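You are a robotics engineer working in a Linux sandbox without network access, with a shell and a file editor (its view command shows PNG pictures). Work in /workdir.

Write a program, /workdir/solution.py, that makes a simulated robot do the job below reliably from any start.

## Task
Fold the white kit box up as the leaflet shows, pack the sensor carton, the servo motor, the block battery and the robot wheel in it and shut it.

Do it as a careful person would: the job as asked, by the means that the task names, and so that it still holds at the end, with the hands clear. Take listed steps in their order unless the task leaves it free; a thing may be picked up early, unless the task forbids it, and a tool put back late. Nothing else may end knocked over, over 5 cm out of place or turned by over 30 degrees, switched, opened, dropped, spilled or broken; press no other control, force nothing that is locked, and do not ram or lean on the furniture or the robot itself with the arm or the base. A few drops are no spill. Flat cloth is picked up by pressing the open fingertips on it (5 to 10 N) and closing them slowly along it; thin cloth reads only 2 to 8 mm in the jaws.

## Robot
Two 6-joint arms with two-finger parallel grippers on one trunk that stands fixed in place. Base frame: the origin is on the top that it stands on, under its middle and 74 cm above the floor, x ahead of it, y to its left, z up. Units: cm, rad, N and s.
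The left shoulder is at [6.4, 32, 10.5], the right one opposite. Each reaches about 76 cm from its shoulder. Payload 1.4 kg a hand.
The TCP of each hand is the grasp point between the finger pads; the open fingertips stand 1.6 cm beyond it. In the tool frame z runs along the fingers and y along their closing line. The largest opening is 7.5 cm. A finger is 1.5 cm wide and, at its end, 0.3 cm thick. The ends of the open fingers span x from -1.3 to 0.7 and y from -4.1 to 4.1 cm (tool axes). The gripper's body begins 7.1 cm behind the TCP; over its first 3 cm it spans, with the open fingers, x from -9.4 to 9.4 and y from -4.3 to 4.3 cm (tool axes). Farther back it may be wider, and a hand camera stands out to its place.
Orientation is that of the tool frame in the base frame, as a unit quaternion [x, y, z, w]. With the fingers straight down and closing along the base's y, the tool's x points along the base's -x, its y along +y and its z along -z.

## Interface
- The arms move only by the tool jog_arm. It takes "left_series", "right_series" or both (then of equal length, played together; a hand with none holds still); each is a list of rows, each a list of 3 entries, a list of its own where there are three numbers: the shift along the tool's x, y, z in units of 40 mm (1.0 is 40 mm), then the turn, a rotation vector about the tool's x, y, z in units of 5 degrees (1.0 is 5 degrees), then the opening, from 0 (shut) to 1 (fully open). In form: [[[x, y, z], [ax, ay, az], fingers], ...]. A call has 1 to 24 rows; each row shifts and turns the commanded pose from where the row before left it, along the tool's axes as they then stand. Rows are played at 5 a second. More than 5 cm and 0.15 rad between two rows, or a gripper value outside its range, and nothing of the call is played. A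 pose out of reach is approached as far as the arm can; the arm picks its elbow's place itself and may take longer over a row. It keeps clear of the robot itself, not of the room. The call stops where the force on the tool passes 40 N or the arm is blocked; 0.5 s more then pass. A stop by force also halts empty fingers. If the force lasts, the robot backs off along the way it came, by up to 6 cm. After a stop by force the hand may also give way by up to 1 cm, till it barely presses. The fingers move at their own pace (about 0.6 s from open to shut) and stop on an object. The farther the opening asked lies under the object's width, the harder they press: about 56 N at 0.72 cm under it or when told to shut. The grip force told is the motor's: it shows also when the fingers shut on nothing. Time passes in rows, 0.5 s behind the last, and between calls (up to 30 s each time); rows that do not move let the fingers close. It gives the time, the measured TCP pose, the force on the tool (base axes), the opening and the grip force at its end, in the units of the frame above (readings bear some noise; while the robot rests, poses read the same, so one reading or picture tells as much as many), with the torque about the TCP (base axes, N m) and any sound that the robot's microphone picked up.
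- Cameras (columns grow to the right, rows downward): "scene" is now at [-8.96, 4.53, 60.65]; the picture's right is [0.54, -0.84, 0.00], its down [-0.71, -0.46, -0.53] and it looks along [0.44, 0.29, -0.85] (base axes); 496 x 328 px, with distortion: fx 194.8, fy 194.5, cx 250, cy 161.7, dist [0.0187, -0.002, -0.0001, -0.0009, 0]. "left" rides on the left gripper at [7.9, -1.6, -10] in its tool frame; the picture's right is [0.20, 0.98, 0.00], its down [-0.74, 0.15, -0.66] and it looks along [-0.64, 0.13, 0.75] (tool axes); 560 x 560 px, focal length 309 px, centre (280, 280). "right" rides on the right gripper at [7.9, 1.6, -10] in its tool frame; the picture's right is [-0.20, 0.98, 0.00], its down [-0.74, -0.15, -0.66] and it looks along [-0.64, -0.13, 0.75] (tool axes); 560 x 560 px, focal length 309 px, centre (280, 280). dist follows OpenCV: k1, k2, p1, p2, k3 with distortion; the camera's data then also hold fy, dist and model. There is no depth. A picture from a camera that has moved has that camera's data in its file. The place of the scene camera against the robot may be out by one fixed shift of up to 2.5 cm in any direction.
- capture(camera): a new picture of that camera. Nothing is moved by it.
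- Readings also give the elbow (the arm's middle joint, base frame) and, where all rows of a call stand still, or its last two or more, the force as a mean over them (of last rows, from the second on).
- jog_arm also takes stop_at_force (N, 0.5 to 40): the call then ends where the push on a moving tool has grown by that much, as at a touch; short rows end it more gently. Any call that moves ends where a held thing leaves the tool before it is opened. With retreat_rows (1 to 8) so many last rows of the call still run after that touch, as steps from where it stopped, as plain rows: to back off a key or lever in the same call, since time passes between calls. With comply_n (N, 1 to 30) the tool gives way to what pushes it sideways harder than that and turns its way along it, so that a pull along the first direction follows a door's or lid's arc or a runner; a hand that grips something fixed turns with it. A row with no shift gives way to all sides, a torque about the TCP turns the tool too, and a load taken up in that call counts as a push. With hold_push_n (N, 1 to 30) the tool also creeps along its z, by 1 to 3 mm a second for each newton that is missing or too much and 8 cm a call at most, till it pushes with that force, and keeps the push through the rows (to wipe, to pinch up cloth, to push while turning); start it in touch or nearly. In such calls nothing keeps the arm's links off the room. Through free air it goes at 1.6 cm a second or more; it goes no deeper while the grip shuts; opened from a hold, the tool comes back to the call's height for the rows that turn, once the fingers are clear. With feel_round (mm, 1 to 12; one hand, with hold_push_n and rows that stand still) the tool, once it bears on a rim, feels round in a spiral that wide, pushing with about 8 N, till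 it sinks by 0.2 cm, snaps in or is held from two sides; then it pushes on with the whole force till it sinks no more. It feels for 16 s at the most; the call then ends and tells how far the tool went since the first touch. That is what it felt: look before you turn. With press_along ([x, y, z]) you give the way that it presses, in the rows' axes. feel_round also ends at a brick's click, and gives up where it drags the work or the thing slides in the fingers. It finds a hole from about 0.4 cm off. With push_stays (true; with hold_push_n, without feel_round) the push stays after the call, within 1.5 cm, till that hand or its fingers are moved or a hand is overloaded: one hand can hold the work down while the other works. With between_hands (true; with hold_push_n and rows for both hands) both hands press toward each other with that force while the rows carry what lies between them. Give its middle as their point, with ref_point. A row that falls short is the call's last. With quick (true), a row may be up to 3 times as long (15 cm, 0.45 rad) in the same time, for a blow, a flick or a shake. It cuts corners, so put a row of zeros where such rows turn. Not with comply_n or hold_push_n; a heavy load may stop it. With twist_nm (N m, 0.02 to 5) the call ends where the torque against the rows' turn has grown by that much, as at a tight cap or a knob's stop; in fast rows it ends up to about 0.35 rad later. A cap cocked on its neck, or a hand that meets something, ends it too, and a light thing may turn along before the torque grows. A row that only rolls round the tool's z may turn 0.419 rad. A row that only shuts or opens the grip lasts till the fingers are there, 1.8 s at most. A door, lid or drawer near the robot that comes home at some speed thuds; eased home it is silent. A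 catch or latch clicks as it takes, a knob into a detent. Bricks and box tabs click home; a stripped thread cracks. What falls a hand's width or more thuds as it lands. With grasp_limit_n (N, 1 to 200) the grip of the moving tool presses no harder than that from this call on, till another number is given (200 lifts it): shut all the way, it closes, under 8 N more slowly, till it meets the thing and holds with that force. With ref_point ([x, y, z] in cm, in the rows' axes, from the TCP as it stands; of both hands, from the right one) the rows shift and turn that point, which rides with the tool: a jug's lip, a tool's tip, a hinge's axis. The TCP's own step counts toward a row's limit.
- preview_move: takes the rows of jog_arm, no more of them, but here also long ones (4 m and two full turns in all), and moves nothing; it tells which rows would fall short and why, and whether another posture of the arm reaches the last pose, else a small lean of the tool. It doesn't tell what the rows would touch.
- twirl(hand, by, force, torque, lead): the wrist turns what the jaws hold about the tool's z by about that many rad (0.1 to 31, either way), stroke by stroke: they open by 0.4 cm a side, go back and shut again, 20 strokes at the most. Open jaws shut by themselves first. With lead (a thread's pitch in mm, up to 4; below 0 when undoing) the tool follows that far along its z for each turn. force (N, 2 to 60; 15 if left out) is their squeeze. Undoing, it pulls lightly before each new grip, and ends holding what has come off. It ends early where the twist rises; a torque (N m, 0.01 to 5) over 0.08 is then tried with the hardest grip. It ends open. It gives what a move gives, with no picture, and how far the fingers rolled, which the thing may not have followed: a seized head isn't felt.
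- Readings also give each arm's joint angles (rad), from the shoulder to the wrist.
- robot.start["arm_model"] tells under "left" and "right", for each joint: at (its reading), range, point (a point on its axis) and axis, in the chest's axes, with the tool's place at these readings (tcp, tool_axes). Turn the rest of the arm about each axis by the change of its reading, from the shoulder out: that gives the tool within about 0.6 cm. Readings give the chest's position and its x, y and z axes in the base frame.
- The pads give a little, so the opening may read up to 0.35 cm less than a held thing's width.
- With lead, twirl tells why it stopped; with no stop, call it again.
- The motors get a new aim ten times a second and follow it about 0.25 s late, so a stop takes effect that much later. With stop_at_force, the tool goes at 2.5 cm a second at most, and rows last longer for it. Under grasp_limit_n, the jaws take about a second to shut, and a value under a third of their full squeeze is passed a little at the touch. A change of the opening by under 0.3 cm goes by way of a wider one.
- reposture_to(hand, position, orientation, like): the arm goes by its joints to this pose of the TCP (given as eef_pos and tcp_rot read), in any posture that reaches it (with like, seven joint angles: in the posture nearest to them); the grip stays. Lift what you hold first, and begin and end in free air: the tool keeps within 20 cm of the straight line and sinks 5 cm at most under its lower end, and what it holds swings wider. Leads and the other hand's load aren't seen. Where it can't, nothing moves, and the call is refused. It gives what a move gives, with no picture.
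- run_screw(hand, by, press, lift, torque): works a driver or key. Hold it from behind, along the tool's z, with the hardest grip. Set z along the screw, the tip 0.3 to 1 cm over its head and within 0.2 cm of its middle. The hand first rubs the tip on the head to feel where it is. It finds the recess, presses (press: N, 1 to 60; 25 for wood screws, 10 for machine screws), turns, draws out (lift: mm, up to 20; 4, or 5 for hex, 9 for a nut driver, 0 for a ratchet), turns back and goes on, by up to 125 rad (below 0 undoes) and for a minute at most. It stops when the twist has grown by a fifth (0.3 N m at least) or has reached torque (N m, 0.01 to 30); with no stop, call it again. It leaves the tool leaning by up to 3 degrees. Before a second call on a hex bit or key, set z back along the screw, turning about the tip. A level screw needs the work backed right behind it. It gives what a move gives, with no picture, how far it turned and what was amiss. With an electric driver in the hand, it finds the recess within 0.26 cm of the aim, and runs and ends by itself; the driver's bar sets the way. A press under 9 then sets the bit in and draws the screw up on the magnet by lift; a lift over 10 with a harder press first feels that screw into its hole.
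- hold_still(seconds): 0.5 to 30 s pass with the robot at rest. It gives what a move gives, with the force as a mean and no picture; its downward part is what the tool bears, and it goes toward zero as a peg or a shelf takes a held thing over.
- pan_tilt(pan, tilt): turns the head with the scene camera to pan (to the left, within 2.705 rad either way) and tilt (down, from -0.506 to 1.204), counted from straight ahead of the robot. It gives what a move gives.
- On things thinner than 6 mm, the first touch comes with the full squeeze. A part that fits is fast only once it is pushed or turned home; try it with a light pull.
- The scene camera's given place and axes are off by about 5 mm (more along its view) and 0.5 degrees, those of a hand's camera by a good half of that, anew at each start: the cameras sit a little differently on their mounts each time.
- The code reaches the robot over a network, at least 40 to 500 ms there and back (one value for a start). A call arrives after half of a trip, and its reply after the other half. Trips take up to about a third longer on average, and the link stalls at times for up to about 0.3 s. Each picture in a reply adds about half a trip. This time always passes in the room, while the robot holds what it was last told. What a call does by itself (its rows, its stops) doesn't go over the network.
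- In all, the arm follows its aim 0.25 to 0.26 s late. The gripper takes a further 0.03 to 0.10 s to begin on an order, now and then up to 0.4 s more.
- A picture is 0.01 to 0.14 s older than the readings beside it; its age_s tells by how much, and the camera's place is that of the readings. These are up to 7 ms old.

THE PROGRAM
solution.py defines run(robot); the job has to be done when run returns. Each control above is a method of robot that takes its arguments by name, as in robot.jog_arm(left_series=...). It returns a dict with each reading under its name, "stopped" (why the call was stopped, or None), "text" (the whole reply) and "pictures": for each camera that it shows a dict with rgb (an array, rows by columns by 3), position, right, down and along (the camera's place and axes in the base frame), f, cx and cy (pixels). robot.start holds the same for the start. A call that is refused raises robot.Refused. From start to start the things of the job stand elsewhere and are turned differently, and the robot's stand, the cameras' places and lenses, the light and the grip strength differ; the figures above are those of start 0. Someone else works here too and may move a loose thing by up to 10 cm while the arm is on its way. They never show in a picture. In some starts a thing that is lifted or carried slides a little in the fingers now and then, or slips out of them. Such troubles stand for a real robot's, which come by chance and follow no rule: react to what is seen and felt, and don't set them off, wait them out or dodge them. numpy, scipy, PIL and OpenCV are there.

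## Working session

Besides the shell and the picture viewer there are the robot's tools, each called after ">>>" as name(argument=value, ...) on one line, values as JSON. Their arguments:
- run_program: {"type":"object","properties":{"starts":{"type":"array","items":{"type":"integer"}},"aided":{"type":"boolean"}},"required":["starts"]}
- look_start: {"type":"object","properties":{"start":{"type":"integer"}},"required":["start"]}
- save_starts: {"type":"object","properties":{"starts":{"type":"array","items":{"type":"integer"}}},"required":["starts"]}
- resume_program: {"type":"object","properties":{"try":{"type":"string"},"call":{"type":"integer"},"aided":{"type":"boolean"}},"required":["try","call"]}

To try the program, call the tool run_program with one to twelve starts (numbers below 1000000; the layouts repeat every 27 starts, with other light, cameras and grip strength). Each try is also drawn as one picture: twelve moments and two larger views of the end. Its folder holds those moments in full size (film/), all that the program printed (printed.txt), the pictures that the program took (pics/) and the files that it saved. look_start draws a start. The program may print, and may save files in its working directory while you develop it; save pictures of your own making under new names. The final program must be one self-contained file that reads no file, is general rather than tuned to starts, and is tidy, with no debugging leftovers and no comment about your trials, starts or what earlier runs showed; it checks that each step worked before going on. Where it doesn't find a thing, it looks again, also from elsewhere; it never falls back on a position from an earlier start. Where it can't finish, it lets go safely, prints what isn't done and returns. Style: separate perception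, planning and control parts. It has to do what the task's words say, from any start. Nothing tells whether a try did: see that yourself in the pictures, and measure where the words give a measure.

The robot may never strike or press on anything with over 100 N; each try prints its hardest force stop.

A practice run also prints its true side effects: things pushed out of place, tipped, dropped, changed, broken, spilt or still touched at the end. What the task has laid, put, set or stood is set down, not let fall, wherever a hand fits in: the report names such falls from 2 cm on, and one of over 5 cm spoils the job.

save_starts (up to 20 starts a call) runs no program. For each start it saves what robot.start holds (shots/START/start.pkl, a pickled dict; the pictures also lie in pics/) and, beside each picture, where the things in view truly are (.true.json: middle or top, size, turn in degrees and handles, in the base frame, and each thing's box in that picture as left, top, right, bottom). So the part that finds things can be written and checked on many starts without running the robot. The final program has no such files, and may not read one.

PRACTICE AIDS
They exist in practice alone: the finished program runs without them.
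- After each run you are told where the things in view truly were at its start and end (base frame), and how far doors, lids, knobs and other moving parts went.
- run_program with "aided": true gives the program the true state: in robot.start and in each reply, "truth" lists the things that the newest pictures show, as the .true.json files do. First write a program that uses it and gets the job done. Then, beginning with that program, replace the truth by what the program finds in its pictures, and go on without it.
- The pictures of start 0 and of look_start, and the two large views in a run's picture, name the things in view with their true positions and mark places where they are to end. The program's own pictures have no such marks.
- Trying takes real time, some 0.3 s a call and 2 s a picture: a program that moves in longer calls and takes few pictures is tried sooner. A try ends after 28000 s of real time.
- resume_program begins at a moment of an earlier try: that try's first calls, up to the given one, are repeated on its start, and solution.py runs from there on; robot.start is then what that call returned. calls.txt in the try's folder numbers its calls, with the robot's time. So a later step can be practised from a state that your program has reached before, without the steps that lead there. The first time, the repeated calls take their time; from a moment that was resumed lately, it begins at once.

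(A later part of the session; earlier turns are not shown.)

```bash
cd /workdir; for f in runs/045_*/out.txt; do echo "$f: $(grep -c . $f) lines; $(grep -E '^(Not done|STOP)' $f | cut -c1-250)"; done; head -3 runs/045_*/out.txt | grep room | cut -c1-200
```

```text
runs/045_start54/out.txt: 112 lines; Not done: fold the box up, pack the parts, shut the lid (the box does not show as it should).
runs/045_start55/out.txt: 323 lines; Not done: pack the parts, shut the lid (not all parts lie in the box).
runs/045_start57/out.txt: 335 lines; Not done: pack the parts, shut the lid (not all parts lie in the box).
runs/045_start61/out.txt: 3 lines; Not done: find the things, fold the box up, pack the parts, shut the lid (no free way for the right arm).
runs/045_start64/out.txt: 82 lines; Not done: fold the box up, pack the parts, shut the lid (the inner wall is out of reach).
runs/045_start65/out.txt: 333 lines; Not done: shut the lid (the box does not show as it should).
runs/045_start67/out.txt: 52 lines; STOP ValueError("'wall top' is not in list") [('attempt', 2553), ('survey', 2182), ('viewpoint', 1843), ('doubt_after', 632), ('<genexpr>', 632)]
runs/045_start69/out.txt: 72 lines; STOP ValueError("('front ear', -1) is not in list") [('attempt', 2553), ('survey', 2182), ('viewpoint', 1843), ('doubt_after', 632), ('<genexpr>', 632)]
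runs/045_start73/out.txt: 59 lines; Not done: fold the box up, pack the parts, shut the lid (the inner wall is out of reach).
runs/045_start74/out.txt: 83 lines; Not done: fold the box up, pack the parts, shut the lid (the inner wall is out of reach).
runs/045_start75/out.txt: 118 lines; Not done: fold the box up, pack the parts, shut the lid (the box does not show as it should).
runs/045_start79/out.txt: 59 lines; Not done: fold the box up, pack the parts, shut the lid (the side is out of reach).
room [38. 42. 40. 84.] box [24.58 19.14 11.52] 0.78 tray [23.65 53.77] 0.60 leaflet [-21.44  35.45] 0.60 t0 
room [38. 42. 38. 84.] box [24.43 22.8  55.06] 0.63 tray [19.24 58.37] 0.78 leaflet [-16.2   30.66] 0.62 t0  box [24.1, 22.6, 0.2] 145.0 t0
room [38. 40. 76. 44.] box [ 20.05 -13.9  342.74] 0.80 tray [26.72 11.84] 0.82 leaflet [-23.85 -15.31] 0.62 t0 
room [ 6. 70. 76. 42.] box [ 16.87 -11.73 271.52] 0.54 tray [ 18.57 -57.79] 0.63 leaflet [  3.38 -27.62] 0.46 t0 
room [32. 46. 74. 50.] box [ 28.8  -19.29  44.03] 0.54 tray [30.42 28.21] 0.83 leaflet [-18.15  -6.12] 0.57 t0  box [27.9, -19.7, 0.2] 134.0 t0
room [  6. 106.  80.  44.] box [ 20.75  -8.88 245.13] 0.77 tray [ 19.02 -56.42] 0.67 leaflet [ 53.15 -18.05] 0.61 t0 
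room [40. 40. 50. 74.] box [ 24.67  14.92 327.22] 0.52 tray [22.6  48.86] 0.47 leaflet [-19.4    1.96] 0.47 t0 
room [38. 42. 40. 86.] box [ 27.28  17.91 110.19] 0.66 tray [25.3 64.7] 0.78 leaflet [-20.02  18.89] 0.45 t0  box [26.4, 17.6, 0.2] -161.0 t0
room [  6. 106.  78.  32.] box [ 17.32 -11.84 307.65] 0.71 tray [ 16.85 -57.75] 0.82 leaflet [ 55.09 -13.6 ] 0.58 t0 
room [38. 40. 50. 74.] box [27.21 13.8   0.42] 0.89 tray [17.82 47.91] 0.61 leaflet [-23.14   9.04] 0.47 t0 
room [28. 50. 78. 44.] box [ 28.73 -23.05  81.66] 0.71 tray [29.33 22.51] 0.90 leaflet [-14.59 -29.78] 0.60 t0  box [29.3, -23.4, 0.2] 171.0 t0
room [40. 40. 70. 54.] box [ 17.3  -18.51 315.4 ] 0.64 tray [38.65  7.82] 0.89 leaflet [-27.21   2.72] 0.46 t0 
```

```bash
cd /workdir; cut -c1-190 runs/045_start67/out.txt
```

```text
room [40. 40. 50. 74.] box [ 24.67  14.92 327.22] 0.52 tray [22.6  48.86] 0.47 leaflet [-19.4    1.96] 0.47 t0 
== EdgeLift ('side', 1) t97  box [24.9, 15.0, 0.2] 58.0 t0
ready   t103 [1.5 l 1 0 0] 
touch   t109 [-0.   9.5 -0.2] F[ -0.  -3. -24.] w6.93 [-0.  13.  -0.3] [-0.   6.1 -0. ] g16  box [25.0, 15.1, 0.2] 58.0 t0
lifted  t114 [0.  9.3 1.3] F[ -0.  -5. -20.] w5.17 [ 0.  11.5  2.5] [0.  7.  0.1] g0 S+=16 box [24.9, 15.0, 0.2] 58.0 t0
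left    t120 [ 3.   8.3 11.9] F[-1. -2.  3.] w0.02  box [24.8, 14.9, 0.2] 58.0 t0
== Overbend ('side', 1) t120 
ready   t140 [2.4 l 0 18 0] hold [ 0. -5.] lean 15 
steer 4/17 1.0 [ 0.2 -0.1 -0.1] t144 [-0.9 11.5  2.4] F[ 0. -6.  3.] w0.02 S+=46
steer 12/17 0.9 [ 0.6 -0.2 -0.1] t147 [-0.8  7.1  3.2] F[ 1. -4. -1.] w0.02 S+=113
bent    t150 [-0.5  5.8  2.2] F[ 0. -6. -8.] w0.02 S+=139 be+=-9 fe+=-9 box [24.8, 14.9, 0.1] 58.0 t0
held    t172 [-0.5  5.7  2.1] F[ 0. -6. -7.] w0.02 S+=142 be+=-16 fe+=-16 box [24.8, 14.8, 0.1] 58.0 t0
  look l True 168 0.73 fe+0~0(-4)
left    t178 [ 3.9  9.7 14.1] F[-1. -1.  4.] w0.02 S+=84 be+=-4 fe+=-4 box [24.8, 14.8, 0.2] 58.0 t0
== EdgeLift ('side', -1) t178 
  look l True 104 0.71 fe+0~0(-4)
ready   t196 [1.5 l -1 0 0] 
touch   t203 [ 0.2 -9.5 -0.1] F[ -0.   3. -24.] w6.20 [ 0.2 -6.4  0. ] [  0.2 -12.6  -0.2] g18  box [24.7, 14.7, 0.2] 58.0 t0
lifted  t206 [ 0.3 -9.   1.2] F[  0.   5. -18.] w5.21 [ 0.3 -6.7  0. ] [  0.3 -11.4   2.4] g0 S-=3 box [24.8, 14.8, 0.2] 58.0 t0
left    t211 [-1.4 -5.7 13. ] F[0. 1. 3.] w0.00  box [24.8, 15.0, 0.2] 58.0 t0
== EdgeLift ('side', -1) t211 
ready   t221 [1.4 l -1 0 3.5] 
touch   t227 [ 3.5 -9.6 -0.2] F[ -0.   3. -25.] w5.94 [ 3.5 -6.6 -0. ] [  3.5 -12.6  -0.3] g19  box [24.7, 14.8, 0.2] 58.0 t0
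lifted  t231 [ 3.5 -9.1  1.1] F[  0.   4. -21.] w5.10 [ 3.5 -6.8 -0. ] [  3.5 -11.4   2.2] g0 S-=11 box [24.8, 14.8, 0.2] 58.0 t0
left    t236 [  2.9 -11.5  13.2] F[-1.  1.  1.] w0.02  box [24.8, 14.9, 0.2] 58.0 t0
== Overbend ('side', -1) t236 
ready   t255 [2.4 r 0 28 0] hold [4. 0.] lean 30 
steer 0/18 1.0 [0. 0. 0.] t258 [  0.5 -12.7   0.3] F[2. 6. 3.] w0.00 S-=14
steer 4/18 1.3 [ 0.4  0.5 -0.3] t262 [  0.5 -11.6   2.3] F[ 3. 13. -6.] w0.00 S-=42 box [24.8, 15.0, 0.2] 58.0 t0
steer 16/18 0.5 [ 0.3  0.4 -0.9] t266 [ 0.8 -5.5  2.9] F[ 0.  4. -7.] w0.00 S-=137 fe-=-4 be-=-4
bent    t267 [ 0.7 -5.2  2.5] F[  0.   8. -13.] w0.00 S-=143 fe-=-18 be-=-18 box [24.8, 15.0, 0.1] 58.0 t0
held    t290 [ 0.8 -4.8  2. ] F[  0.   7. -11.] w0.00 S-=153 fe-=-53 be-=-53 box [24.9, 15.0, 0.2] 58.0 t0
  look r True 181 0.63 fe-0~0(-27) be-0~0(-27)
left    t296 [  2.7 -11.7  13.9] F[-0. -1.  1.] w0.00 S-=91 fe-=-27 be-=-27
== move inner wall t296 
goal [24. -2. 50.] 3.0 19 t296 
  look l False 122 0.59 fe-0~0(-27) be-0~0(-27)
BLOCKED the box is not where it was t321 
  look l True 183 0.64 fe-0~0(-27) be-0~0(-27)
== move inner wall t325 
goal [26. 16. 60.] 3.0 19 t325 
  look l True 118 0.68 be-0~0(-27)
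ready   t347 [1.5 l S+ 1 0] 
gripped t348 [-0.9  8.1  2.4] F[ 0. -0.  3.] w0.63  box [24.7, 14.7, 0.2] 58.0 t0
  look l False 190 0.60 be-0~0(-27)
  look l True 215 0.61 be-0~0(-27)
slid    t368 [-9.1  5.8 13.8] F[0. 0. 3.] w0.02  box [25.7, 15.2, 0.2] 148.0 t0 est [ 26.1  15.9 420. ]
== EdgeLift inner wall t368 
  look l False 97 0.56 fe-0~0(-27) be-0~0(-27)
BLOCKED the box is not where it was t374 
STOP ValueError("'wall top' is not in list") [('attempt', 2553), ('survey', 2182), ('viewpoint', 1843), ('doubt_after', 632), ('<genexpr>', 632)]
end     t374  est [ 26.1  15.9 420. ]
```

```bash
cd /workdir; f(){ grep -v "^steer" runs/045_start$1/out.txt | sed -E 's/ +/ /g; s/\. /  /g; s/ +/ /g; s/ t0$//' | cut -c1-150; }; echo "#### 54"; f 54 | tail -n +30; echo "#### 61"; f 61
```

```text
#### 54
gripped t311 [ 1 -8.2 2.6] F[-0 0 1.] w1.30 box [23.9, 20.8, 0.2] 100.0
slid t328 [-3.6 0.5 15.6] F[0 0 1.] w0.00 box [30.9, 0.1, 0.2] -101.0 t0 est [ 29.9 -0.2 168.9]
== EdgeLift inner wall t328 
ready t340 [1.0 r 1 -5 1.6] 
touch t347 [13.2 1.7 -0.1] F[ -3 0 -27.] w6.90 [16.6 1.7 -0.2] [9.7 1.7 0.1] g16 box [30.7, 0.1, 0.2] -101.0
lifted t351 [12.8 1.6 1.7] F[ -6 0 -20.] w5.16 [14.9 1.7 3.1] [10.7 1.5 0.2] g7 WT=10 IW=37 box [30.9, 0.1, 0.2] -101.0
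 look r True 171 0.89 WT6~5(1) IW5~6(13)
left t356 [9.1 3.5 8.5] F[-0 -0 0.] w0.00 WT=1 IW=13 box [31.1, 0.0, 0.2] -101.0
== EarFold ('front ear', 1) t356 
 look l True 86 0.84 WT6~5(1)
 look r True 81 0.90 WT7~4(1) IW8~4(13)
ready t379 [2.5 r 0 [5 0.]] hold [-4 0.] lean 30 
bent t383 [2.7 7.6 0.7] F[-1 1 -1.] w0.00 S+=77 fe+=172
 ! right hand out of reach, approached as far as the arm can row 4 (row 4: the arm would meet the other arm; short by 0.6 cm and 0.052 rad)
 look r True 123 0.93 WT7~3(1) IW8~3(13)
left t388 [ 5.9 5.3 10.5] F[0 0 0.] w0.00 fe+=89
== EarFold ('back ear', 1) t388 
 look l True 91 0.95 WT7~2(1) IW9~3(13)
 look r True 102 0.91 WT7~2(1) IW9~3(13)
ready t413 [2.2 r -15 [-10 0.]] hold [9 0.] lean 30 
bent t418 [-2.1 7.5 1.4] F[-1 2 -2.] w0.00 S+=73 be+=172
 look r True 200 0.88 WT6~2(1) IW9~3(13)
left t424 [-8.9 11.2 13.4] F[-1 -0 -0.] w0.00 be+=90
== EarFold ('back ear', -1) t424 
 look r True 115 0.85 WT7~2(1) IW9~2(13)
 look l True 89 0.97 WT7~2(1) IW9~2(13)
ready t449 [2.1 l 0 [-10 15.]] hold [9 4.] lean 15 box [31.3, 0.0, 0.2] -101.0
bent t453 [-1.7 -7.4 0.8] F[-0 -1 1.] w0.00 S-=75 be-=172
 look l True 188 0.88 WT7~2(1) IW9~2(13)
left t461 [-10 -5.9 12.3] F[ 1 -1 4.] w0.00 be-=89
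== move ('front ear', -1) t461 
goal [ 28 8 340.03] 3.7 9 t461 
 look r True 135 0.90 WT7~2(1) IW9~2(13)
ready t486 [1.1 r S- -1 15] 
gripped t488 [ 1 -8.3 2.4] F[-0 -0 -2.] w1.30 S-=77 box [31.2, -0.6, 0.2] -101.0
 look r True 194 0.94 WT7~2(1) IW9~2(13)
slid t504 [ 0.4 -5.1 14.9] F[ 0 -0 2.] w0.00 S-=83 box [29.9, 7.6, 0.2] 69.0 t0 est [ 28.8 7.9 339.3]
== EarFold ('front ear', -1) t504 
 look r True 107 0.92 WT6~1(1) IW9~2(13)
ready t530 [2.1 r -15 [ 5 15.]] hold [-9 -4.] lean 15 
bent t535 [ 2 -7.5 1.3] F[-1 -1 -3.] w0.00 S-=71 fe-=172
left t542 [ 3.3 -5.7 12 ] F[ 0 -1 3.] w0.00 fe-=89
== Square ('side', 1) t542 
 look l True 121 0.93 WT6~1(1)
ready t558 [1.5 l S+ 1 0] 
gripped t565 [-0.8 8.1 2.5] F[ 0 -0 2.] w0.26 S+=90 box [29.9, 7.5, 0.2] 69.0
 look l True 195 0.92 WT6~1(1)
left t569 [-2.1 2 12.9] F[-0 -0 1.] w0.03 S+=85
== Square ('side', -1) t569 
 look l True 156 0.90 WT6~1(1)
ready t577 [1.5 l S- 1 0] 
gripped t584 [-1.2 -8 2.4] F[0 0 0.] w0.24 S-=89 box [29.9, 7.7, 0.2] 69.0
left t588 [-2.9 -4.7 14.9] F[-0 1 1.] w0.02 S-=83
== FrontRoll front wall t588 
 ! left hand out of reach, approached as far as the arm can row 10 (row 10: the arm would meet the robot's body; short by 1.9 cm and 0.07 rad)
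BLOCKED the left hand does not reach there t597 box [29.9, 7.6, 0.1] 69.0
 ! left hand out of reach, approached as far as the arm can row 1 (row 1: the arm would meet the robot's body; short by 0.3 cm and 0.0 rad)
== move front wall t606 box [28.5, 10.1, 0.2] 69.0
goal [ 22 0 290.02] 1.0 49 t606 
 look l False 44 0.41 S+84~1(79) be+90~1(77)
BLOCKED the box is not where it was t632 S+=79 be+=77 box [32.1, 17.5, 0.2] 52.0
== move front wall t637 
goal [ 30 6 300.02] 0.8 52 t637 
 look l True 83 0.85 BW0~0(5)
BLOCKED the box has moved t662 BW=5 fe-=87 be-=40 box [32.0, 17.4, 0.2] 51.0
 look l False 130 0.28 BW0~0(5) S-82~1(59) be-40~1(14)
 look l False 176 0.14 BW0~0(10) S-82~1(58) be-40~1(-31)
refind [ 43.83 29.15 320.49] 0.26 t676 BW=10 LID=2 S-=58 be-=-32 box [36.7, 32.7, 6.6] 94.0 t23
refind [ 28.62 6.48 265.96] 0.21 t688 BW=8 LID=0 be-=1 box [46.5, 42.1, 15.5] 80.0 t33
 look l False 73 0.17 BW0~0(7) S-82~1(62) be-40~1(-13)
refind [ 40.03 14.57 276.4 ] 0.27 t697 S-=62 be-=-13 box [34.6, 33.5, 4.3] 111.0 t14
refind [ 36.59 25.81 377.02] 0.22 t707 S-=55 be-=1 box [46.8, 41.5, 15.0] 78.0 t34
 look r False 240 0.14 BW0~0(7) be-40~1(1)
refind [ 28.75 6.19 289.09] 0.24 t717 box [46.9, 41.6, 15.2] 78.0 t34
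refind [ 28.58 8.8 265.83] 0.21 t730 box [46.9, 41.6, 15.3] 78.0 t34
 look r False 142 0.05 BW0~0(7) be-40~1(1)
refind [ 29.54 7.24 348.77] 0.26 t739 box [46.9, 41.6, 15.4] 78.0 t34
refind [ 28.44 6.72 265.49] 0.20 t751 box [46.9, 41.7, 15.5] 78.0 t35
Not done: fold the box up, pack the parts, shut the lid (the box does not show as it should).
end t751 est [ 30.8 17.7 322.5]
#### 61
room [ 6 70 76 42.] box [ 16.87 -11.73 271.52] 0.54 tray [ 18.57 -57.79] 0.63 leaflet [ 3.38 -27.62] 0.46 t0 
Not done: find the things, fold the box up, pack the parts, shut the lid (no free way for the right arm).
end t36 est [ 16.9 -11.7 271.5]
```

```bash
cd /workdir; sed -n 176,460p src/b_track.py
```

```text
# The hinges whose angles are sought together.
HINGE_GROUPS = [FRONT_PARTS, ('back wall', 'lid')] + [(name,) for name in WALLS + FRONT_EARS + BACK_EARS + LID_EDGES]

SPRUNG = dict(zip(FRONT_PARTS, (50, 5, 76)))  # how the front rests once it has been rolled and has not caught
Fit = collections.namedtuple('Fit', 'x angles covariance edges weight support score')


class EdgeFit:
    """Fits the camera's pose in the box frame and some hinge angles to the card's edges in a picture."""

    SURPRISE = 9  # how much better angles that were not expected have to match

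    def __init__(self, view, eye, axes, angles, hinges, covariance):
        self.view, self.eye, self.axes, self.angles, self.hinges = view, eye, axes, angles, hinges
        self.prior, self.prior_weight = covariance, np.linalg.inv(covariance)
        self.image = np.log(view.rgb[..., 2].astype(np.float32) + 25)
        self.sharp, self.brown = cv2.GaussianBlur(self.image, (0, 0), 0.8), brown_lines(view)
        self.to_brown = np.minimum(cv2.distanceTransform((self.brown < 0.5).astype(np.uint8), cv2.DIST_L2, 3), 99)
        self.rng = np.random.default_rng(0)

    def state(self, x):
        angles = {**self.angles, **{name: self.angles.get(name, 0) + a for name, a in zip(self.hinges, x[6:])}}
        return self.eye + x[:3], from_rotvec(x[3:6]) @ self.axes, angles

    def edges(self, x):
        eye, axes, angles = self.state(x)
        edges = Edges(self.view, eye, axes, angles)
        return edges, edges.shifts(eye, self.hinges)

    def near_brown(self, pixels, reach):
        return np.exp(-0.5 * (nearest(self.to_brown, pixels) / reach) ** 2)

    def search(self, x, covariance, blur, count, keep):
        """The best few of many random guesses, judged on a blurred picture."""
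        edges, shifts = self.edges(x)
        pick = self.rng.permutation(len(edges.pixels))[:160]
        soft = cv2.GaussianBlur(self.image, (0, 0), blur)
        slope = np.dstack([cv2.Sobel(soft, cv2.CV_32F, 1, 0), cv2.Sobel(soft, cv2.CV_32F, 0, 1)]) * blur / 8
        slope[self.view.hidden > 0] = 0
        slope[[0, -1]], slope[:, [0, -1]] = 0, 0
        steps = self.rng.standard_normal((count, len(x))) @ np.linalg.cholesky(covariance).T
        steps[0] = 0
        moved = (steps @ shifts[pick].reshape(-1, len(x)).T).reshape(count, -1, 2)
        fall = -(nearest(slope, edges.pixels[pick] + moved) * edges.normals[pick]).sum(-1)
        score = np.tanh(np.where(edges.darkens[pick], fall, abs(fall) / 2) / 0.05) @ (1 - edges.cut[pick])
        score += 2 * self.near_brown(edges.cut_pixels[pick] + moved, blur) @ edges.cut[pick]
        score -= 0.3 * (((x + steps) @ self.prior_weight) * (x + steps)).sum(1)
        return x + steps[distinct(score, moved, 2 * blur, keep)]

    def refine(self, x, reaches=(8, 6, 4, 3, 2)):
        """Draws each edge to the nearest step in the picture, in ever shorter reaches."""
        for reach in reaches:
            edges, shifts = self.edges(x)
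            offsets = np.arange(-reach - 1, reach + 1.01, 0.5)
            across = edges.normals[:, None] * offsets[:, None]
            values = sample(self.sharp, edges.pixels[:, None] + across)
            fall = values[:, :-2] - values[:, 2:]
            fall = np.where(edges.darkens[:, None], fall, abs(fall))
            trust = 1 - 0.8 * edges.cut[:, None] * (1 - self.near_brown(edges.cut_pixels[:, None] + across[:, 1:-1], 1.5))
            best = (trust * np.minimum(fall, 0.12 + fall / 8) * np.exp(-0.5 * (offsets[1:-1] / reach) ** 2))[:, 1:-1].argmax(1) + 1
            rows = np.arange(len(best))
            before, peak, after = (fall[rows, best + k] for k in (-1, 0, 1))
            found = offsets[best + 1] + 0.25 * np.clip((after - before) / (2 * peak - before - after + 1e-6), -2, 2)
            strength = np.clip((peak - 0.015) / 0.03, 0, 1) * trust[rows, best]
            J = np.einsum('ni,nik->nk', edges.normals, shifts)
            step = np.zeros(len(x))
            for _ in range(5):
                weight = strength * (0.3 + 0.7 * edges.darkens) / (1 + ((found - J @ step) / (0.3 * reach)) ** 2) / max(1.5, reach / 3) ** 2
                information = J.T @ (J * weight[:, None]) + self.prior_weight
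                step = np.linalg.solve(information, J.T @ (weight * found) - self.prior_weight @ x)
            x = x + step
        stepped = (abs(found - J @ step) < 1.0) & (peak > 0.03)
        matched = np.maximum(stepped * (1 - 0.3 * edges.cut), (edges.cut > 0.2) * self.near_brown(edges.cut_pixels + shifts @ step, 1.2))
        score, weight = edges.weight @ (2 * matched - 0.8) - 0.5 * x @ self.prior_weight @ x, edges.weight.sum()
        return Fit(x, self.state(x)[2], np.linalg.inv(information), edges, weight, edges.weight @ matched / (weight + 1e-9), score)

    def rivals(self, fit, group):
        """Other angles for a group of hinges, anywhere in their range, at which their edges would lie on brown lines."""
        eye, axes, angles = self.state(fit.x)
        now = np.array([angles[name] for name in group])
        tried = np.vstack([now, self.rng.uniform(-3, 125 if len(group) == 1 else 100, ((120, 1200, 5000)[len(group) - 1], len(group)))])
        placed, faces = {PANELS[group[0]].parent: placement(PANELS[group[0]].parent, angles)}, []
        for i in CARRIED[group[0]]:
            name, panel = list(PANELS.items())[i]
            (R, t), S = placed[panel.parent], turn(panel.axis, np.radians(tried[:, group.index(name)] if name in group else angles[name]))
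            placed[name] = R, t = R @ S, t + np.einsum('...ij,...j->...i', R, panel.pivot - S @ panel.pivot)
            points, outward = (values[EDGE_PANEL == i][::2] @ np.swapaxes(R, 1, 2) for values in (EDGE_POINT, EDGE_OUTWARD))
            faces.append(cut_faces(self.view, eye, axes, points + t[:, None], outward))
        pixels, cut = (np.concatenate(parts, 1) for parts in zip(*faces))
        score = (cut * (2 * self.near_brown(pixels, 2.5 + len(group) / 2) - 0.5)).sum(1)
        score[(abs(tried - now).max(1) < 5) | (score < max(2, 0.8 * score[0]))] = -np.inf
        return [dict(zip(group, tried[k])) for k in distinct(score, pixels, 8, len(group) + 1)]

    def refit(self, fit, angles):
        """The fit that comes of starting from these angles."""
        fitter, index = copy.copy(self), [6 + self.hinges.index(name) for name in angles]
        fitter.angles, fitter.prior, x = {**self.angles, **angles}, self.prior.copy(), fit.x.copy()
        fitter.prior[index, index], x[index] = 100, 0
        fitter.prior_weight = np.linalg.inv(fitter.prior)
        return fitter, fitter.refine(x, (5, 4, 3, 2))

    def solve(self, hints):
        x = np.zeros(len(self.prior))
        edges, shifts = self.edges(x)
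        if len(edges.pixels) < 20:
            return None
        spread = np.sqrt(np.einsum('nik,kl,nil->n', shifts, self.prior, shifts).mean())
        starts, covariance = [x], self.prior * 1.5
        for blur, count in ((6, 8000), (3, 3000)):
            if spread > blur:
                starts = [y for start in starts for y in self.search(start, covariance, blur, count, 5 if len(starts) == 1 else 1)]
                J = shifts.reshape(-1, len(x))
                covariance = np.linalg.inv(self.prior_weight + 3 * J.T @ J / len(J) / (2 * blur) ** 2)
        fit = max((self.refine(start) for start in starts), key=lambda fit: fit.score)
        fitter, spreads = self, dict(zip(self.hinges, np.sqrt(np.diag(self.prior))[6:]))
        for group in [group for group in HINGE_GROUPS if group[0] in self.hinges]:
            hinted = [{name: hint[name] for name in group} for hint in hints if group[0] in hint and max(spreads[name] for name in group) > 2.5]
            for angles in [hint for hint in hinted if any(abs(hint[name] - fit.angles[name]) > 6 for name in group)] + fitter.rivals(fit, group):
                other_fitter, other = fitter.refit(fit, angles)
                surprise = min(sum(((other.angles[name] - self.angles[name]) / spreads[name]) ** 2 / 2 for name in group), self.SURPRISE)
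                if other.score - 1 - surprise * (1 + (min(spreads[name] for name in group) < 2)) > fit.score:
                    fitter, fit = other_fitter, other
        return fit


def distinct(score, pixels, apart, count):
    """The best few guesses whose pixels lie well apart."""
    chosen = []
    for k in np.argsort(-score)[:200]:
        if len(chosen) < count and np.isfinite(score[k]) and all(np.linalg.norm(pixels[k] - pixels[j], axis=1).mean() > apart for j in chosen):
            chosen.append(k)
    return chosen


class Estimate:
    """A Kalman filter over the errors of both arms and the pose of the box on the table.

    Each arm has 18 errors: its joints' zeros, the seat of its hand and the seat of its base.
    """

    ARM_SPREAD = np.r_[[0.012] * 3, [0.04] * 3, [0.25] * 3, [0.02] * 3, [0.3] * 3, [0.01] * 3]
    PICTURE_SPREAD = np.r_[[0.07] * 3, [0.003] * 3]
    SLOT = {'left': slice(0, 18), 'right': slice(18, 36), 'box': slice(36, 39)}

    def __init__(self):
        self.x = np.zeros(39)
        self.covariance = np.diag(np.r_[self.ARM_SPREAD, self.ARM_SPREAD, 1, 1, 1] ** 2)
        self.camera_seat = {hand: np.zeros(3) for hand in HANDS}
        self.angles = {name: 0.0 for name in HINGES}
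        self.former, self.angle_spread = dict(self.angles), dict(self.angles)

    @property
    def origin(self):
        return np.array([*self.x[36:38], 0])

    @property
    def heading(self):
        return turn(Z, self.x[38])

    def place_box(self, pose, shift, twist):
        self.x[36:] = pose
        self.covariance[36:], self.covariance[:, 36:] = 0, 0
        self.box_may_have_moved(shift, twist)

    def box_may_have_moved(self, shift, twist):
        self.covariance[36:, 36:] += np.diag([shift, shift, twist]) ** 2

    def expect(self, name, angle, spread):
        self.former[name], self.angles[name], self.angle_spread[name] = self.angles[name], angle, spread

    @staticmethod
    def sensitivity(hand, q, at):
        points, _, _, R = arm_chain(hand, q)
        seat = np.block([[R, -skew(at - points[-1]) @ R], [0 * R, R]])
        base = np.block([[np.eye(3), -skew(at - shoulder(hand) * [1, 1, 0])], [0 * R, np.eye(3)]])
        return np.hstack([jacobian(hand, q, at), seat, base])

    def true_pose(self, hand, q):
        """Where the TCP truly is when the joints read q."""
        x = self.x[self.SLOT[hand]]
        points, _, _, R = arm_chain(hand, q + x[:6])
        wrist, R, lean = points[-1] + R @ x[6:9], R @ from_rotvec(x[9:12]), from_rotvec(x[15:])
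        foot = shoulder(hand) * [1, 1, 0]
        return foot + x[12:15] + lean @ (wrist + R @ (WRIST_TO_TCP - self.camera_seat[hand]) - foot), lean @ R

    def joints_for(self, hand, p, R):
        """The joint readings at which the TCP truly has this pose."""
        x = self.x[self.SLOT[hand]]
        foot, lean = shoulder(hand) * [1, 1, 0], from_rotvec(x[15:])
        wrist = foot + (p - R @ (WRIST_TO_TCP - self.camera_seat[hand]) - foot - x[12:15]) @ lean
        R = lean.T @ R @ from_rotvec(x[9:12]).T
        return inverse(hand, wrist + R @ (WRIST_TO_TCP - x[6:9]), R)[0] - x[:6]

    def correct(self, view, hand, q):
        """Moves the camera of a hand's picture to where it truly is."""
        (p, R), (true_p, true_R) = forward(hand, q), self.true_pose(hand, q)
        view.position = true_p + true_R @ ((view.position - p) @ R + self.camera_seat[hand])
        view.axes = true_R @ R.T @ view.axes

    def observation(self, hand, q, position):
        """How the state moves a hand camera against the box, in the box's axes."""
        H = np.zeros((6, 39))
        H[:, self.SLOT[hand]] = self.sensitivity(hand, q, position)
        H[:2, 36:38], H[:3, 38], H[5, 38] = -np.eye(2), np.cross(position - self.origin, Z), -1
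        return np.kron(np.eye(2), self.heading.T) @ H

    def prior(self, view, hand, q):
        """The hinges that may have turned, and how unsure they and the camera's pose against the box are."""
        H = self.observation(hand, q, view.position)
        hinges = [name for group in HINGE_GROUPS if any(self.angle_spread[name] for name in group) for name in group]
        prior = np.diag(np.r_[self.PICTURE_SPREAD, [max(self.angle_spread[name], 0.5) for name in hinges]] ** 2)
        prior[:6, :6] += H @ self.covariance @ H.T
        return H, hinges, prior

    def doubt_after(self, view, hand, q, wanted):
        """How unsure the wanted hinges would be after this view, and how many points of edges it would show."""
        _, hinges, prior = self.prior(view, hand, q)
        eye = (view.position - self.origin) @ self.heading
        edges = Edges(view, eye, self.heading.T @ view.axes, self.angles)
        J = np.einsum('ni,nik->nk', edges.normals, edges.shifts(eye, hinges)) * np.maximum(0.3 * edges.cut, np.where(edges.darkens, 0.12, 0.05))[:, None]
        spread = np.sqrt(np.diag(np.linalg.inv(J.T @ J + np.linalg.inv(prior))))[6:]
        return sum(spread[hinges.index(name)] for name in wanted), edges.weight.sum()

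    def fit_box(self, view, hand, q):
        """Fits the box in a corrected picture and takes in what that tells: True if it matches, None if too little of it is in view."""
        H, hinges, prior = self.prior(view, hand, q)
        fit = self.last_fit = EdgeFit(view, (view.position - self.origin) @ self.heading, self.heading.T @ view.axes, self.angles, hinges, prior).solve([self.former, SPRUNG])
        if fit is None or fit.weight < 25:
            return None
        if fit.support < 0.6 or fit.x[:6] @ np.linalg.solve(prior[:6, :6], fit.x[:6]) > 60:
            return False
        gain = self.covariance @ H.T @ np.linalg.inv(prior[:6, :6])
        self.x = self.x + gain @ fit.x[:6]
        self.covariance = self.covariance - gain @ (prior[:6, :6] - fit.covariance[:6, :6]) @ gain.T
        self.angles = fit.angles
        for name, variance in zip(hinges, np.diag(fit.covariance)[6:]):
            self.angle_spread[name] = max(np.sqrt(variance), 0.7)
        return True


def hide_robot(view, arms):
    """Hides the mast, the feet and these balls of the arms."""
    for balls in [MAST, (np.array([shoulder(hand) * [1, 1, 0.4] for hand in HANDS]), [5.5] * 2), *arms]:
        view.hide_balls(*balls)


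def hide_own_hand(view, p, R, opening):
    for finger in (1, -1):
        for a, b in zip(FINGER_SECTIONS, FINGER_SECTIONS[1:]):
            corners = [(x, finger * (opening / 2 + y), z) for z, back, thick in (a, b) for x in (FINGER_FRONT, back) for y in (0, thick)]
            view.hide(p + np.array(corners) @ R.T)
    view.hide(p + np.array(list(itertools.product((-9.4, 0.9), (-5.2, 5.2), (-6.3, -12)))) @ R.T)


# The ends of the open fingers as their outlines show them to the hand's camera, in the tool frame.
OUTLINED_TIPS = np.array([[0.56, -3.96, 1.55], [0.56, 3.96, 1.55]])


def fingertip_pixel(grey, near):
    """The end of the dark finger that points up the picture near this pixel, or None."""
    left, top = (near - [26, 26]).astype(int)
    window = cv2.resize(grey[top:top + 60, left:left + 52], None, fx=4, fy=4, interpolation=cv2.INTER_LINEAR)
    dark, bright = np.percentile(window, 6), np.median(window[:100])
    labels = cv2.connectedComponents((window < (dark + bright) / 2).astype(np.uint8))[1]
    rows, columns = np.nonzero(labels == np.bincount(labels[-1], minlength=2)[1:].argmax() + 1)
    if bright - dark < 35 or len(rows) < 1500 or not 20 < rows.min() < 190:
        return None
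    end = np.sort(rows)[20]
    return np.array([left + (columns[(rows > end + 6) & (rows < end + 24)].mean() + 0.5) / 4, top + (end + 0.5) / 4]) - 0.5


def camera_seat_error(grey, view, p, R):
    """How far the hand's camera sits from its stated place, in the tool's axes, judged by the open fingers."""
    tips = p + OUTLINED_TIPS @ R.T
    stated = view.project(tips)
    seen = [fingertip_pixel(grey, pixel) for pixel in stated]
    if any(pixel is None for pixel in seen):
        return None
    motions = [np.broadcast_to(-a, tips.shape) for a in R.T] + [np.cross(tips - view.position, view.axes[:, 2])]
    J = np.column_stack([(view.project(tips + 1e-3 * m) - stated).ravel() / 1e-3 for m in motions])
    weights = np.diag(1 / np.array([0.3, 0.3, 0.3, 0.006]) ** 2)
    return np.linalg.solve(J.T @ J / 0.25 + weights, J.T @ (np.array(seen) - stated).ravel() / 0.25)[:3]
```

```bash
cd /workdir; cat > tools/o.sh <<'EOF'
#!/bin/bash
# o.sh RUN START [from] [to] [grep -v pattern]
grep -vE "^steer|look . True|^touch|^gripped${5:+|$5}" runs/$1_start$2/out.txt | sed -E 's/ +/ /g; s/\. /  /g; s/ +/ /g; s/ t0$//; s/\[ /[/g; s/, 0\.[12]\]/]/; s/ w-?0\.0[0-9]//; s/, approached as far as the arm can//' | cut -c1-150 | awk -v a=${3:-0} -v b=${4:-99999} '{ if (match($0,/ t[0-9]+( |$)/)) { x=substr($0,RSTART+2,RLENGTH-2)+0; if (x>t) t=x } if (t>=a && t<=b) print }'
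EOF
chmod +x tools/o.sh; for s in 64 73 74; do echo "#### $s"; tools/o.sh 045 $s 0 9999 "^ready|^bent"; done
```

```text
#### 64
room [32 46 74 50.] box [28.8 -19.29 44.03] 0.54 tray [30.42 28.21] 0.83 leaflet [-18.15 -6.12] 0.57 t0 box [27.9, -19.7] 134.0
== EdgeLift ('side', 1) t91 
lifted t107 [-0 9.2 1.4] F[0 -5 -19.] w5.64 [-0 11.7 2.8] [-0 6.7 0.1] g7 S+=41 box [27.7, -19.6] 134.0
left t112 [0.4 6.7 10.8] F[-0 -1 3.] S+=15 box [28.0, -19.8] 134.0
== Overbend ('side', 1) t112 
held t161 [-0.5 5.8 2.2] F[-2 -7 -9.] S+=141 fe+=-14 be+=-14 box [28.0, -19.9] 134.0
left t167 [5.6 10.7 12.1] F[1 1 3.] S+=84 fe+=-1 be+=-1 box [28.0, -19.9] 134.0
== EdgeLift ('side', -1) t167 
lifted t190 [0.1 -9.1 1.3] F[0 6 -17.] w5.48 [0.2 -6.7 0 ] [0.1 -11.6 2.5] g9 S-=38
left t194 [5.3 0.3 6.1] F[-0 1 1.] S-=14 box [27.7, -19.6] 134.0
== Overbend ('side', -1) t194 
held t248 [0.3 -4.3 1.8] F[5 6 -12.] S-=155 fe-=-60 be-=-59 box [27.3, -19.0] 134.0
left t253 [-3.3 -2.6 14.8] F[-0 -0 3.] S-=92 fe-=-32 be-=-32
== move inner wall t253 
goal [22 0 310.02] 3.2 17 t253 
slid t297 [1.6 -2.5 10.9] F[-0 -0 0.] box [22.4, 0.1] 40.0 t0 est [21.9 0.2 -49.2]
== EdgeLift inner wall t297 
lifted t316 [11.7 -1.8 1.4] F[-3 0 -20.] w4.94 [9.6 -1.7 0.1] [13.8 -2 2.7] g0 
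left t322 [10.6 -2.5 13.9] F[-0 -0 2.] 
== EdgeLift inner wall t322 
lifted t341 [12.7 -2 1.5] F[-6 -1 -21.] w5.16 [10.6 -1.8 0.1] [14.9 -2.1 3 ] g1 WT=15 IW=30 box [22.8, -0.2] 40.0
left t346 [2.1 -5.9 10 ] F[-0 0 -1.] WT=1 IW=9 box [22.6, 0.0] 40.0
== EarFold ('front ear', 1) t346 
left t375 [-0.2 10.6 17.4] F[-1 1 2.] fe+=89
== EarFold ('front ear', -1) t375 
left t414 [9.2 -8.2 11.4] F[-0 1 1.] FW=-1 S-=92 fe-=5 box [23.5, 1.8] 49.0
== EarFold ('front ear', -1) t414 
left t453 [8.8 -4.4 11.7] F[0 -0 4.] fe-=89
== move inner wall t453 
goal None 0.0 59 t453 
== move inner wall t453 
goal None 0.0 59 t453 box [23.7, 1.6] 49.0
== move inner wall t453 
goal None 0.0 59 t453 
== move inner wall t453 
goal None 0.0 59 t453 
== move inner wall t453 
goal None 0.0 59 t453 
== move inner wall t453 
goal None 0.0 59 t453 
Not done: fold the box up, pack the parts, shut the lid (the inner wall is out of reach).
end t518 box [23.8, 1.4] 49.0 t0 est [23.4 1.6 -40.5]
#### 73
room [6 106 78 32.] box [17.32 -11.84 307.65] 0.71 tray [16.85 -57.75] 0.82 leaflet [55.09 -13.6 ] 0.58 t0 
== EdgeLift ('side', 1) t96 box [17.7, -11.5] 37.0
lifted t116 [-3.5 9.2 1.3] F[-0 -4 -21.] w5.62 [-3.6 11.7 2.5] [-3.5 6.7 -0 ] g10 S+=39
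left t122 [1 10.5 13.3] F[-0 -0 2.] S+=14 box [17.7, -11.5] 38.0
== Overbend ('side', 1) t122 
held t178 [0.9 5.9 2 ] F[-0 -6 -7.] fe+=-12 S+=140 be+=-12 box [17.6, -11.5] 38.0
left t184 [-1.6 16.8 7.6] F[0 0 0.] fe+=-1 S+=84 be+=-1
== move ('side', -1) t184 
goal [18 2 10.] 4.2 2 t184 
slid t223 [-3.1 5.5 14.3] F[1 1 2.] box [18.9, 2.4] 99.0 t0 est [18.4 2.1 369.5]
== EdgeLift ('side', -1) t223 
lifted t245 [-3.6 -9 1.5] F[0 2 -24.] w5.77 [-3.6 -6.4 0.2] [-3.6 -11.5 2.9] g9 S-=41 box [18.9, 2.4] 99.0
left t251 [-3.4 -8.1 13.2] F[0 0 2.] S-=16 box [18.9, 2.5] 99.0
== Overbend ('side', -1) t251 
held t309 [-0.6 -6 2.1] F[0 7 -7.] fe-=-6 be-=-6 box [18.9, 2.6] 99.0
left t314 [-2.3 -9.4 13.5] F[-0 0 1.] S-=82 fe-=-1 be-=-1
== EdgeLift inner wall t314 
lifted t342 [12.1 1.6 1.1] F[-8 1 -16.] w5.13 [14.3 1.7 2.4] [9.9 1.5 -0.2] g4 IW=27 WT=14 box [18.6, 2.2] 101.0
left t346 [10.4 4.5 13.7] F[-1 1 2.] IW=7 WT=1 box [18.4, 2.2] 101.0
== EarFold ('front ear', 1) t346 
left t380 [7.6 6.9 11.5] F[-1 -0 -1.] fe+=90
== EarFold ('front ear', -1) t380 
left t420 [-1.5 -10.7 13.6] F[0 0 0.] fe-=90
== move inner wall t420 
goal None 0.0 59 t420 
== move inner wall t420 
goal None 0.0 59 t420 
== move inner wall t420 
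goal None 0.0 59 t420 
== move inner wall t420 
goal None 0.0 59 t420 
== move inner wall t420 
goal None 0.0 59 t420 
== move inner wall t420 
goal None 0.0 59 t420 
Not done: fold the box up, pack the parts, shut the lid (the inner wall is out of reach).
end t488 box [18.5, 2.1] 101.0 t0 est [17.8 1.9 371.5]
#### 74
room [38 40 50 74.] box [27.21 13.8 0.42] 0.89 tray [17.82 47.91] 0.61 leaflet [-23.14 9.04] 0.47 t0 
== EdgeLift ('side', 1) t87 box [27.1, 13.8] 90.0
lifted t102 [-0.2 9 1.4] F[1 -3 -21.] w5.41 [-0.2 11.4 2.6] [-0.2 6.6 0.1] g0 S+=15 box [27.1, 13.9] 90.0
left t107 [6.9 14.9 10.5] F[-0 -1 3.] 
== Overbend ('side', 1) t107 
held t156 [-0.7 5.6 2.1] F[0 -7 -11.] S+=141 be+=-13 fe+=-13 box [27.1, 13.8] 90.0
left t163 [6.2 5.9 11.6] F[-0 0 1.] S+=84 be+=-0 fe+=-0
== EdgeLift ('side', -1) t163 
lifted t186 [0.3 -9.1 1.1] F[1 7 -16.] w5.41 [0.3 -6.7 -0.1] [0.3 -11.5 2.3] g9 S-=37
left t191 [3.9 -8.8 9.9] F[-0 0 -1.] S-=12 box [27.1, 14.1] 90.0
== Overbend ('side', -1) t191 
held t235 [0.1 -6.1 1.9] F[0 7 -10.] S-=141 fe-=-14 be-=-13
left t240 [0.2 -16.6 8 ] F[-0 0 0.] S-=84 fe-=-0 be-=-0 box [27.1, 14.1] 90.0
== move inner wall t240 
goal [18 -2 350.03] 3.1 18 t240 
slid t278 [-3.9 9 14 ] F[-0 0 2.] box [17.4, -1.2] 81.0 t0 est [17.7 -1.7 -10.4]
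== EdgeLift inner wall t278 
lifted t300 [12.4 -1.7 1.3] F[-8 -1 -16.] w5.23 [10.2 -1.5 -0.1] [14.6 -1.8 2.7] g8 WT=14 IW=30 box [17.3, -0.9] 80.0
left t305 [5.5 -2.2 9.1] F[-1 -1 1.] WT=1 IW=9 box [17.0, -0.9] 80.0
== EarFold ('front ear', 1) t305 
left t332 [2.9 14.8 9.3] F[0 2 2.] fe+=88
== EarFold ('front ear', -1) t332 
left t370 [6.1 -11.8 10.7] F[-1 1 -0.] fe-=89 box [17.1, -0.6] 80.0
== move ('back ear', 1) t370 
goal [24 0 190.01] 4.3 0 t370 
slid t411 [2.6 4.1 13.8] F[0 0 4.] S+=84 box [23.2, 0.2] -78.0 t0 est [23.7 -0.4 -169.2]
== EarFold ('back ear', 1) t411 
left t443 [-5.3 5.4 12 ] F[1 -0 1.] be+=89
== EarFold ('back ear', -1) t443 
left t476 [-1.2 -8.3 14.6] F[0 -0 -1.] S-=69 be-=89
== Square ('side', 1) t476 
left t499 [-0.4 7.1 11.6] F[0 -1 3.] S+=84
== Square ('side', -1) t499 
left t524 [1 -7.5 12.7] F[0 -0 1.] S-=84
== move front wall t524 
goal [20 -8 110.01] 0.7 54 t524 
slid t567 [0.5 -1 12.4] F[1 0 4.] box [20.0, -7.2] -158.0 t0 est [20.3 -7.7 -249.8]
== FrontRoll front wall t567 
 look l False 132 0.58 
BLOCKED the box is not where it was t587 box [20.0, -7.2] -158.0
== move inner wall t592 
goal None 0.0 59 t592 
== move inner wall t592 
goal None 0.0 59 t592 
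== move inner wall t592 
goal None 0.0 59 t592 
== move inner wall t592 
goal None 0.0 59 t592 
== move inner wall t592 
goal None 0.0 59 t592 
== move inner wall t592 
goal None 0.0 59 t592 
Not done: fold the box up, pack the parts, shut the lid (the inner wall is out of reach).
end t652 box [20.0, -7.0] -158.0 t0 est [20.1 -7.6 -249.7]
```

```bash
cd /workdir; for s in 55; do echo "#### $s"; tools/o.sh 045 $s 520 1500 "^bent|^lifted|^held" | awk '!(seen[substr($0,1,18)]++>2 && /^see/)' | head -120; done
```

```text
#### 55
slid t535 [3.2 -1.9 11.7] F[0 -1 3.] S+=84 box [26.1, -9.5] -99.0 t0 est [25.9 -9.9 169.6]
== EarFold ('front ear', -1) t535 
ready t561 [2.3 l -15 [5 15.]] hold [2 0.] lean 30 
left t573 [4.7 -7.3 11.8] F[1 -1 4.] fe-=90
== EarFold ('back ear', 1) t573 
ready t595 [2.3 r -15 [5 0.]] hold [9 -4.] lean 30 
left t606 [-2.7 7.4 12.3] F[0 -0 -1.] be+=90
== EarFold ('back ear', -1) t606 
ready t630 [2.2 l 0 [-10 15.]] hold [9 0.] lean 15 
left t642 [-6.2 -8.3 13.3] F[-0 -1 1.] be-=91
== Square ('side', 1) t642 
ready t662 [1.5 r S+ -1 0] 
left t675 [-0.1 9.3 12.9] F[0 0 2.] S+=84
== Square ('side', -1) t675 
ready t688 [1.5 l S- -1 0] S-=67 box [26.5, -10.8] -95.0
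left t701 [2.7 -6.2 12.3] F[-0 0 1.] S-=83
== move front wall t701 
goal [22 -10 110.01] 0.7 54 t701 
ready t735 [1.5 r S- -1 0] 
slid t747 [1.2 0.1 10.9] F[-0 0 1.] box [22.5, -9.7] -158.0 t0 est [22 -10.1 110.9]
== FrontRoll front wall t747 
ready t770 [0.9 l -1 -2 28 0] hold [-4 0.] lean 42 box [22.5, -9.7] -158.0
shut t783 [6.3 -2 2.4] F[-0 0 -2.] w0.82 FW=91 WT=55 IW=124 S-=88 S+=88
top t804 [8 7.8 8.1] F[8 -2 -11.] WT=58 IW=121 be+=88 box [21.7, -9.6, 1.9] -162.0 t11
eased t809 [6.4 -1.8 4 ] F[-3 0 -2.] w0.84 WT=49 IW=124 be+=75 box [22.0, -9.5] -162.0
eased t813 [6.5 -1.7 4.1] F[-3 0 -3.] w0.84 WT=47
rocked t816 [6.6 -1.6 4.2] F[-3 0 -4.] w0.84 box [22.1, -9.3] -161.0
top t829 [7.5 6.8 5.7] F[0 -0 -1.] WT=50 box [22.3, -9.5] -159.0
eased t835 [6.4 -1.6 4.2] F[-2 0 -3.] w0.84 WT=64 IW=116 box [22.4, -9.5] -158.0
eased t838 [6.4 -1.6 4.2] F[-2 0 -3.] w0.90 WT=69 IW=106 fe-=91 box [22.4, -9.6] -158.0
rocked t842 [6.1 -1.6 4.2] F[-2 -0 -4.] w0.88 IW=111 S-=91 box [22.4, -9.8] -159.0
top t855 [7.4 6.8 5.6] F[1 0 -2.] box [22.5, -9.8] -158.0
eased t860 [6 -1.5 4.3] F[-1 -0 -4.] w0.83 box [22.5, -10.0] -159.0
 ! heard click, click
eased t864 [5.9 -1.4 4.3] F[-0 -0 -4.] w0.87 WT=85 IW=95 S+=89 box [22.5, -10.1] -159.0
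 look l False 133 0.56 WT90~3(84) IW90~3(96) S-84~1(90) S+84~1(89) be+90~1(74)
left t883 [4.5 6 17 ] F[1 -1 2.] WT=84 fe-=90 box [22.9, -10.8] -159.0
== EdgeLift ('wing', -1) t883 
ready t898 [0.0 r 1 10 -1.6] 
left t915 [-19.6 -10.9 7.1] F[1 -0 -1.] W-=19 box [22.7, -10.8] -160.0
== move ('wing', 1) t915 
goal [20 18 110.01] 4.3 1 t915 
ready t943 [1.1 l S- -1 15] 
slid t958 [-3.1 -6.9 10.9] F[0 1 2.] box [20.0, 17.9] -159.0 t0 est [20.4 17.6 109.2]
== EdgeLift ('wing', 1) t958 
ready t970 [1.4 l -1 0 -1.6] 
left t988 [-14 8.7 12.1] F[-0 -1 0.] W+=19
== Overbend ('wing', 1) t988 
ready t1010 [2.1 r 0 18 -30] hold [-17.5 0 ] lean 30 
left t1046 [-18.6 7.8 13 ] F[1 -0 -1.] W+=42
== Overbend ('wing', 1) t1046 
ready t1074 [2.2 r 0 8 -15] hold [-17.5 -4.5] lean 15 
left t1111 [-19.2 8.1 17.7] F[-0 0 1.] W+=102
== Overbend ('wing', -1) t1111 
ready t1135 [2.1 l 45 18 -30] hold [-21 0.] lean 15 
left t1169 [-8.5 -11.1 9.9] F[2 -1 2.] W-=98
== EdgeLift flap t1169 
ready t1186 [0.8 r -1 5 -3.5] 
left t1202 [-16.4 3.9 9.7] F[1 0 2.] 
== EdgeLift flap t1202 
ready t1209 [0.7 r -1 10 0] 
left t1229 [-18.4 5.3 11.9] F[1 0 0.] 
== Overbend flap t1229 
ready t1251 [2.6 r 180 28 0] hold [-13.5 0 ] lean 30 
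left t1281 [-24.8 3.9 13.7] F[-0 0 2.] FL=104
== move back wall t1281 
goal [26 2 90.01] 2.0 4 t1281 
ready t1314 [1.1 l S- -1 0] box [20.6, 17.7] -159.0
slid t1326 [-5.7 -0.2 14.2] F[0 -1 2.] box [26.5, 2.3] -178.0 t0 est [26.5 1.9 90.4]
== LidLift back wall t1326 
ready t1347 [2.2 r -1 -40 -55] hold [0 0.] lean 42 
left t1357 [-15 -7.1 12.8] F[0 -0 -1.] BW=2 LID=11 FL=102 be+=77 box [26.5, 2.4] -178.0
== LidLift back wall t1357 
ready t1369 [2.1 r -1 -40 -55] hold [0 0.] lean 42 box [26.6, 2.4] -178.0
left t1382 [-13.8 -4.3 13.1] F[-0 0 -1.] BW=3 box [26.6, 2.4] -178.0
== LidLift back wall t1382 
ready t1392 [2.0 r -1 -40 -55] hold [0 0.] lean 42 LID=11
left t1403 [-18.1 2.3 12.6] F[0 -0 -0.] BW=15 LID=14 box [26.6, 2.4] -178.0
== LidSwing back wall t1403 
 look r False 106 0.56 WT89~1(78) IW89~1(101) FL103~1(99)
BLOCKED the box is not where it was t1423 
== LidSwing back wall t1431 
ready t1457 [1.8 r 135 0 42 0] hold [2 5.] lean 15 
left t1477 [-7.6 7 16 ] F[0 -1 -1.] BW=40 LID=15
see servo motor [23.59 53.1 ] -33 0.56 t1491 box [26.6, 2.4] -178.0
see block battery [15.53 57.11] 341 0.92 t1491 
see robot wheel [19.57 64.78] 9 0.88 t1491 
```

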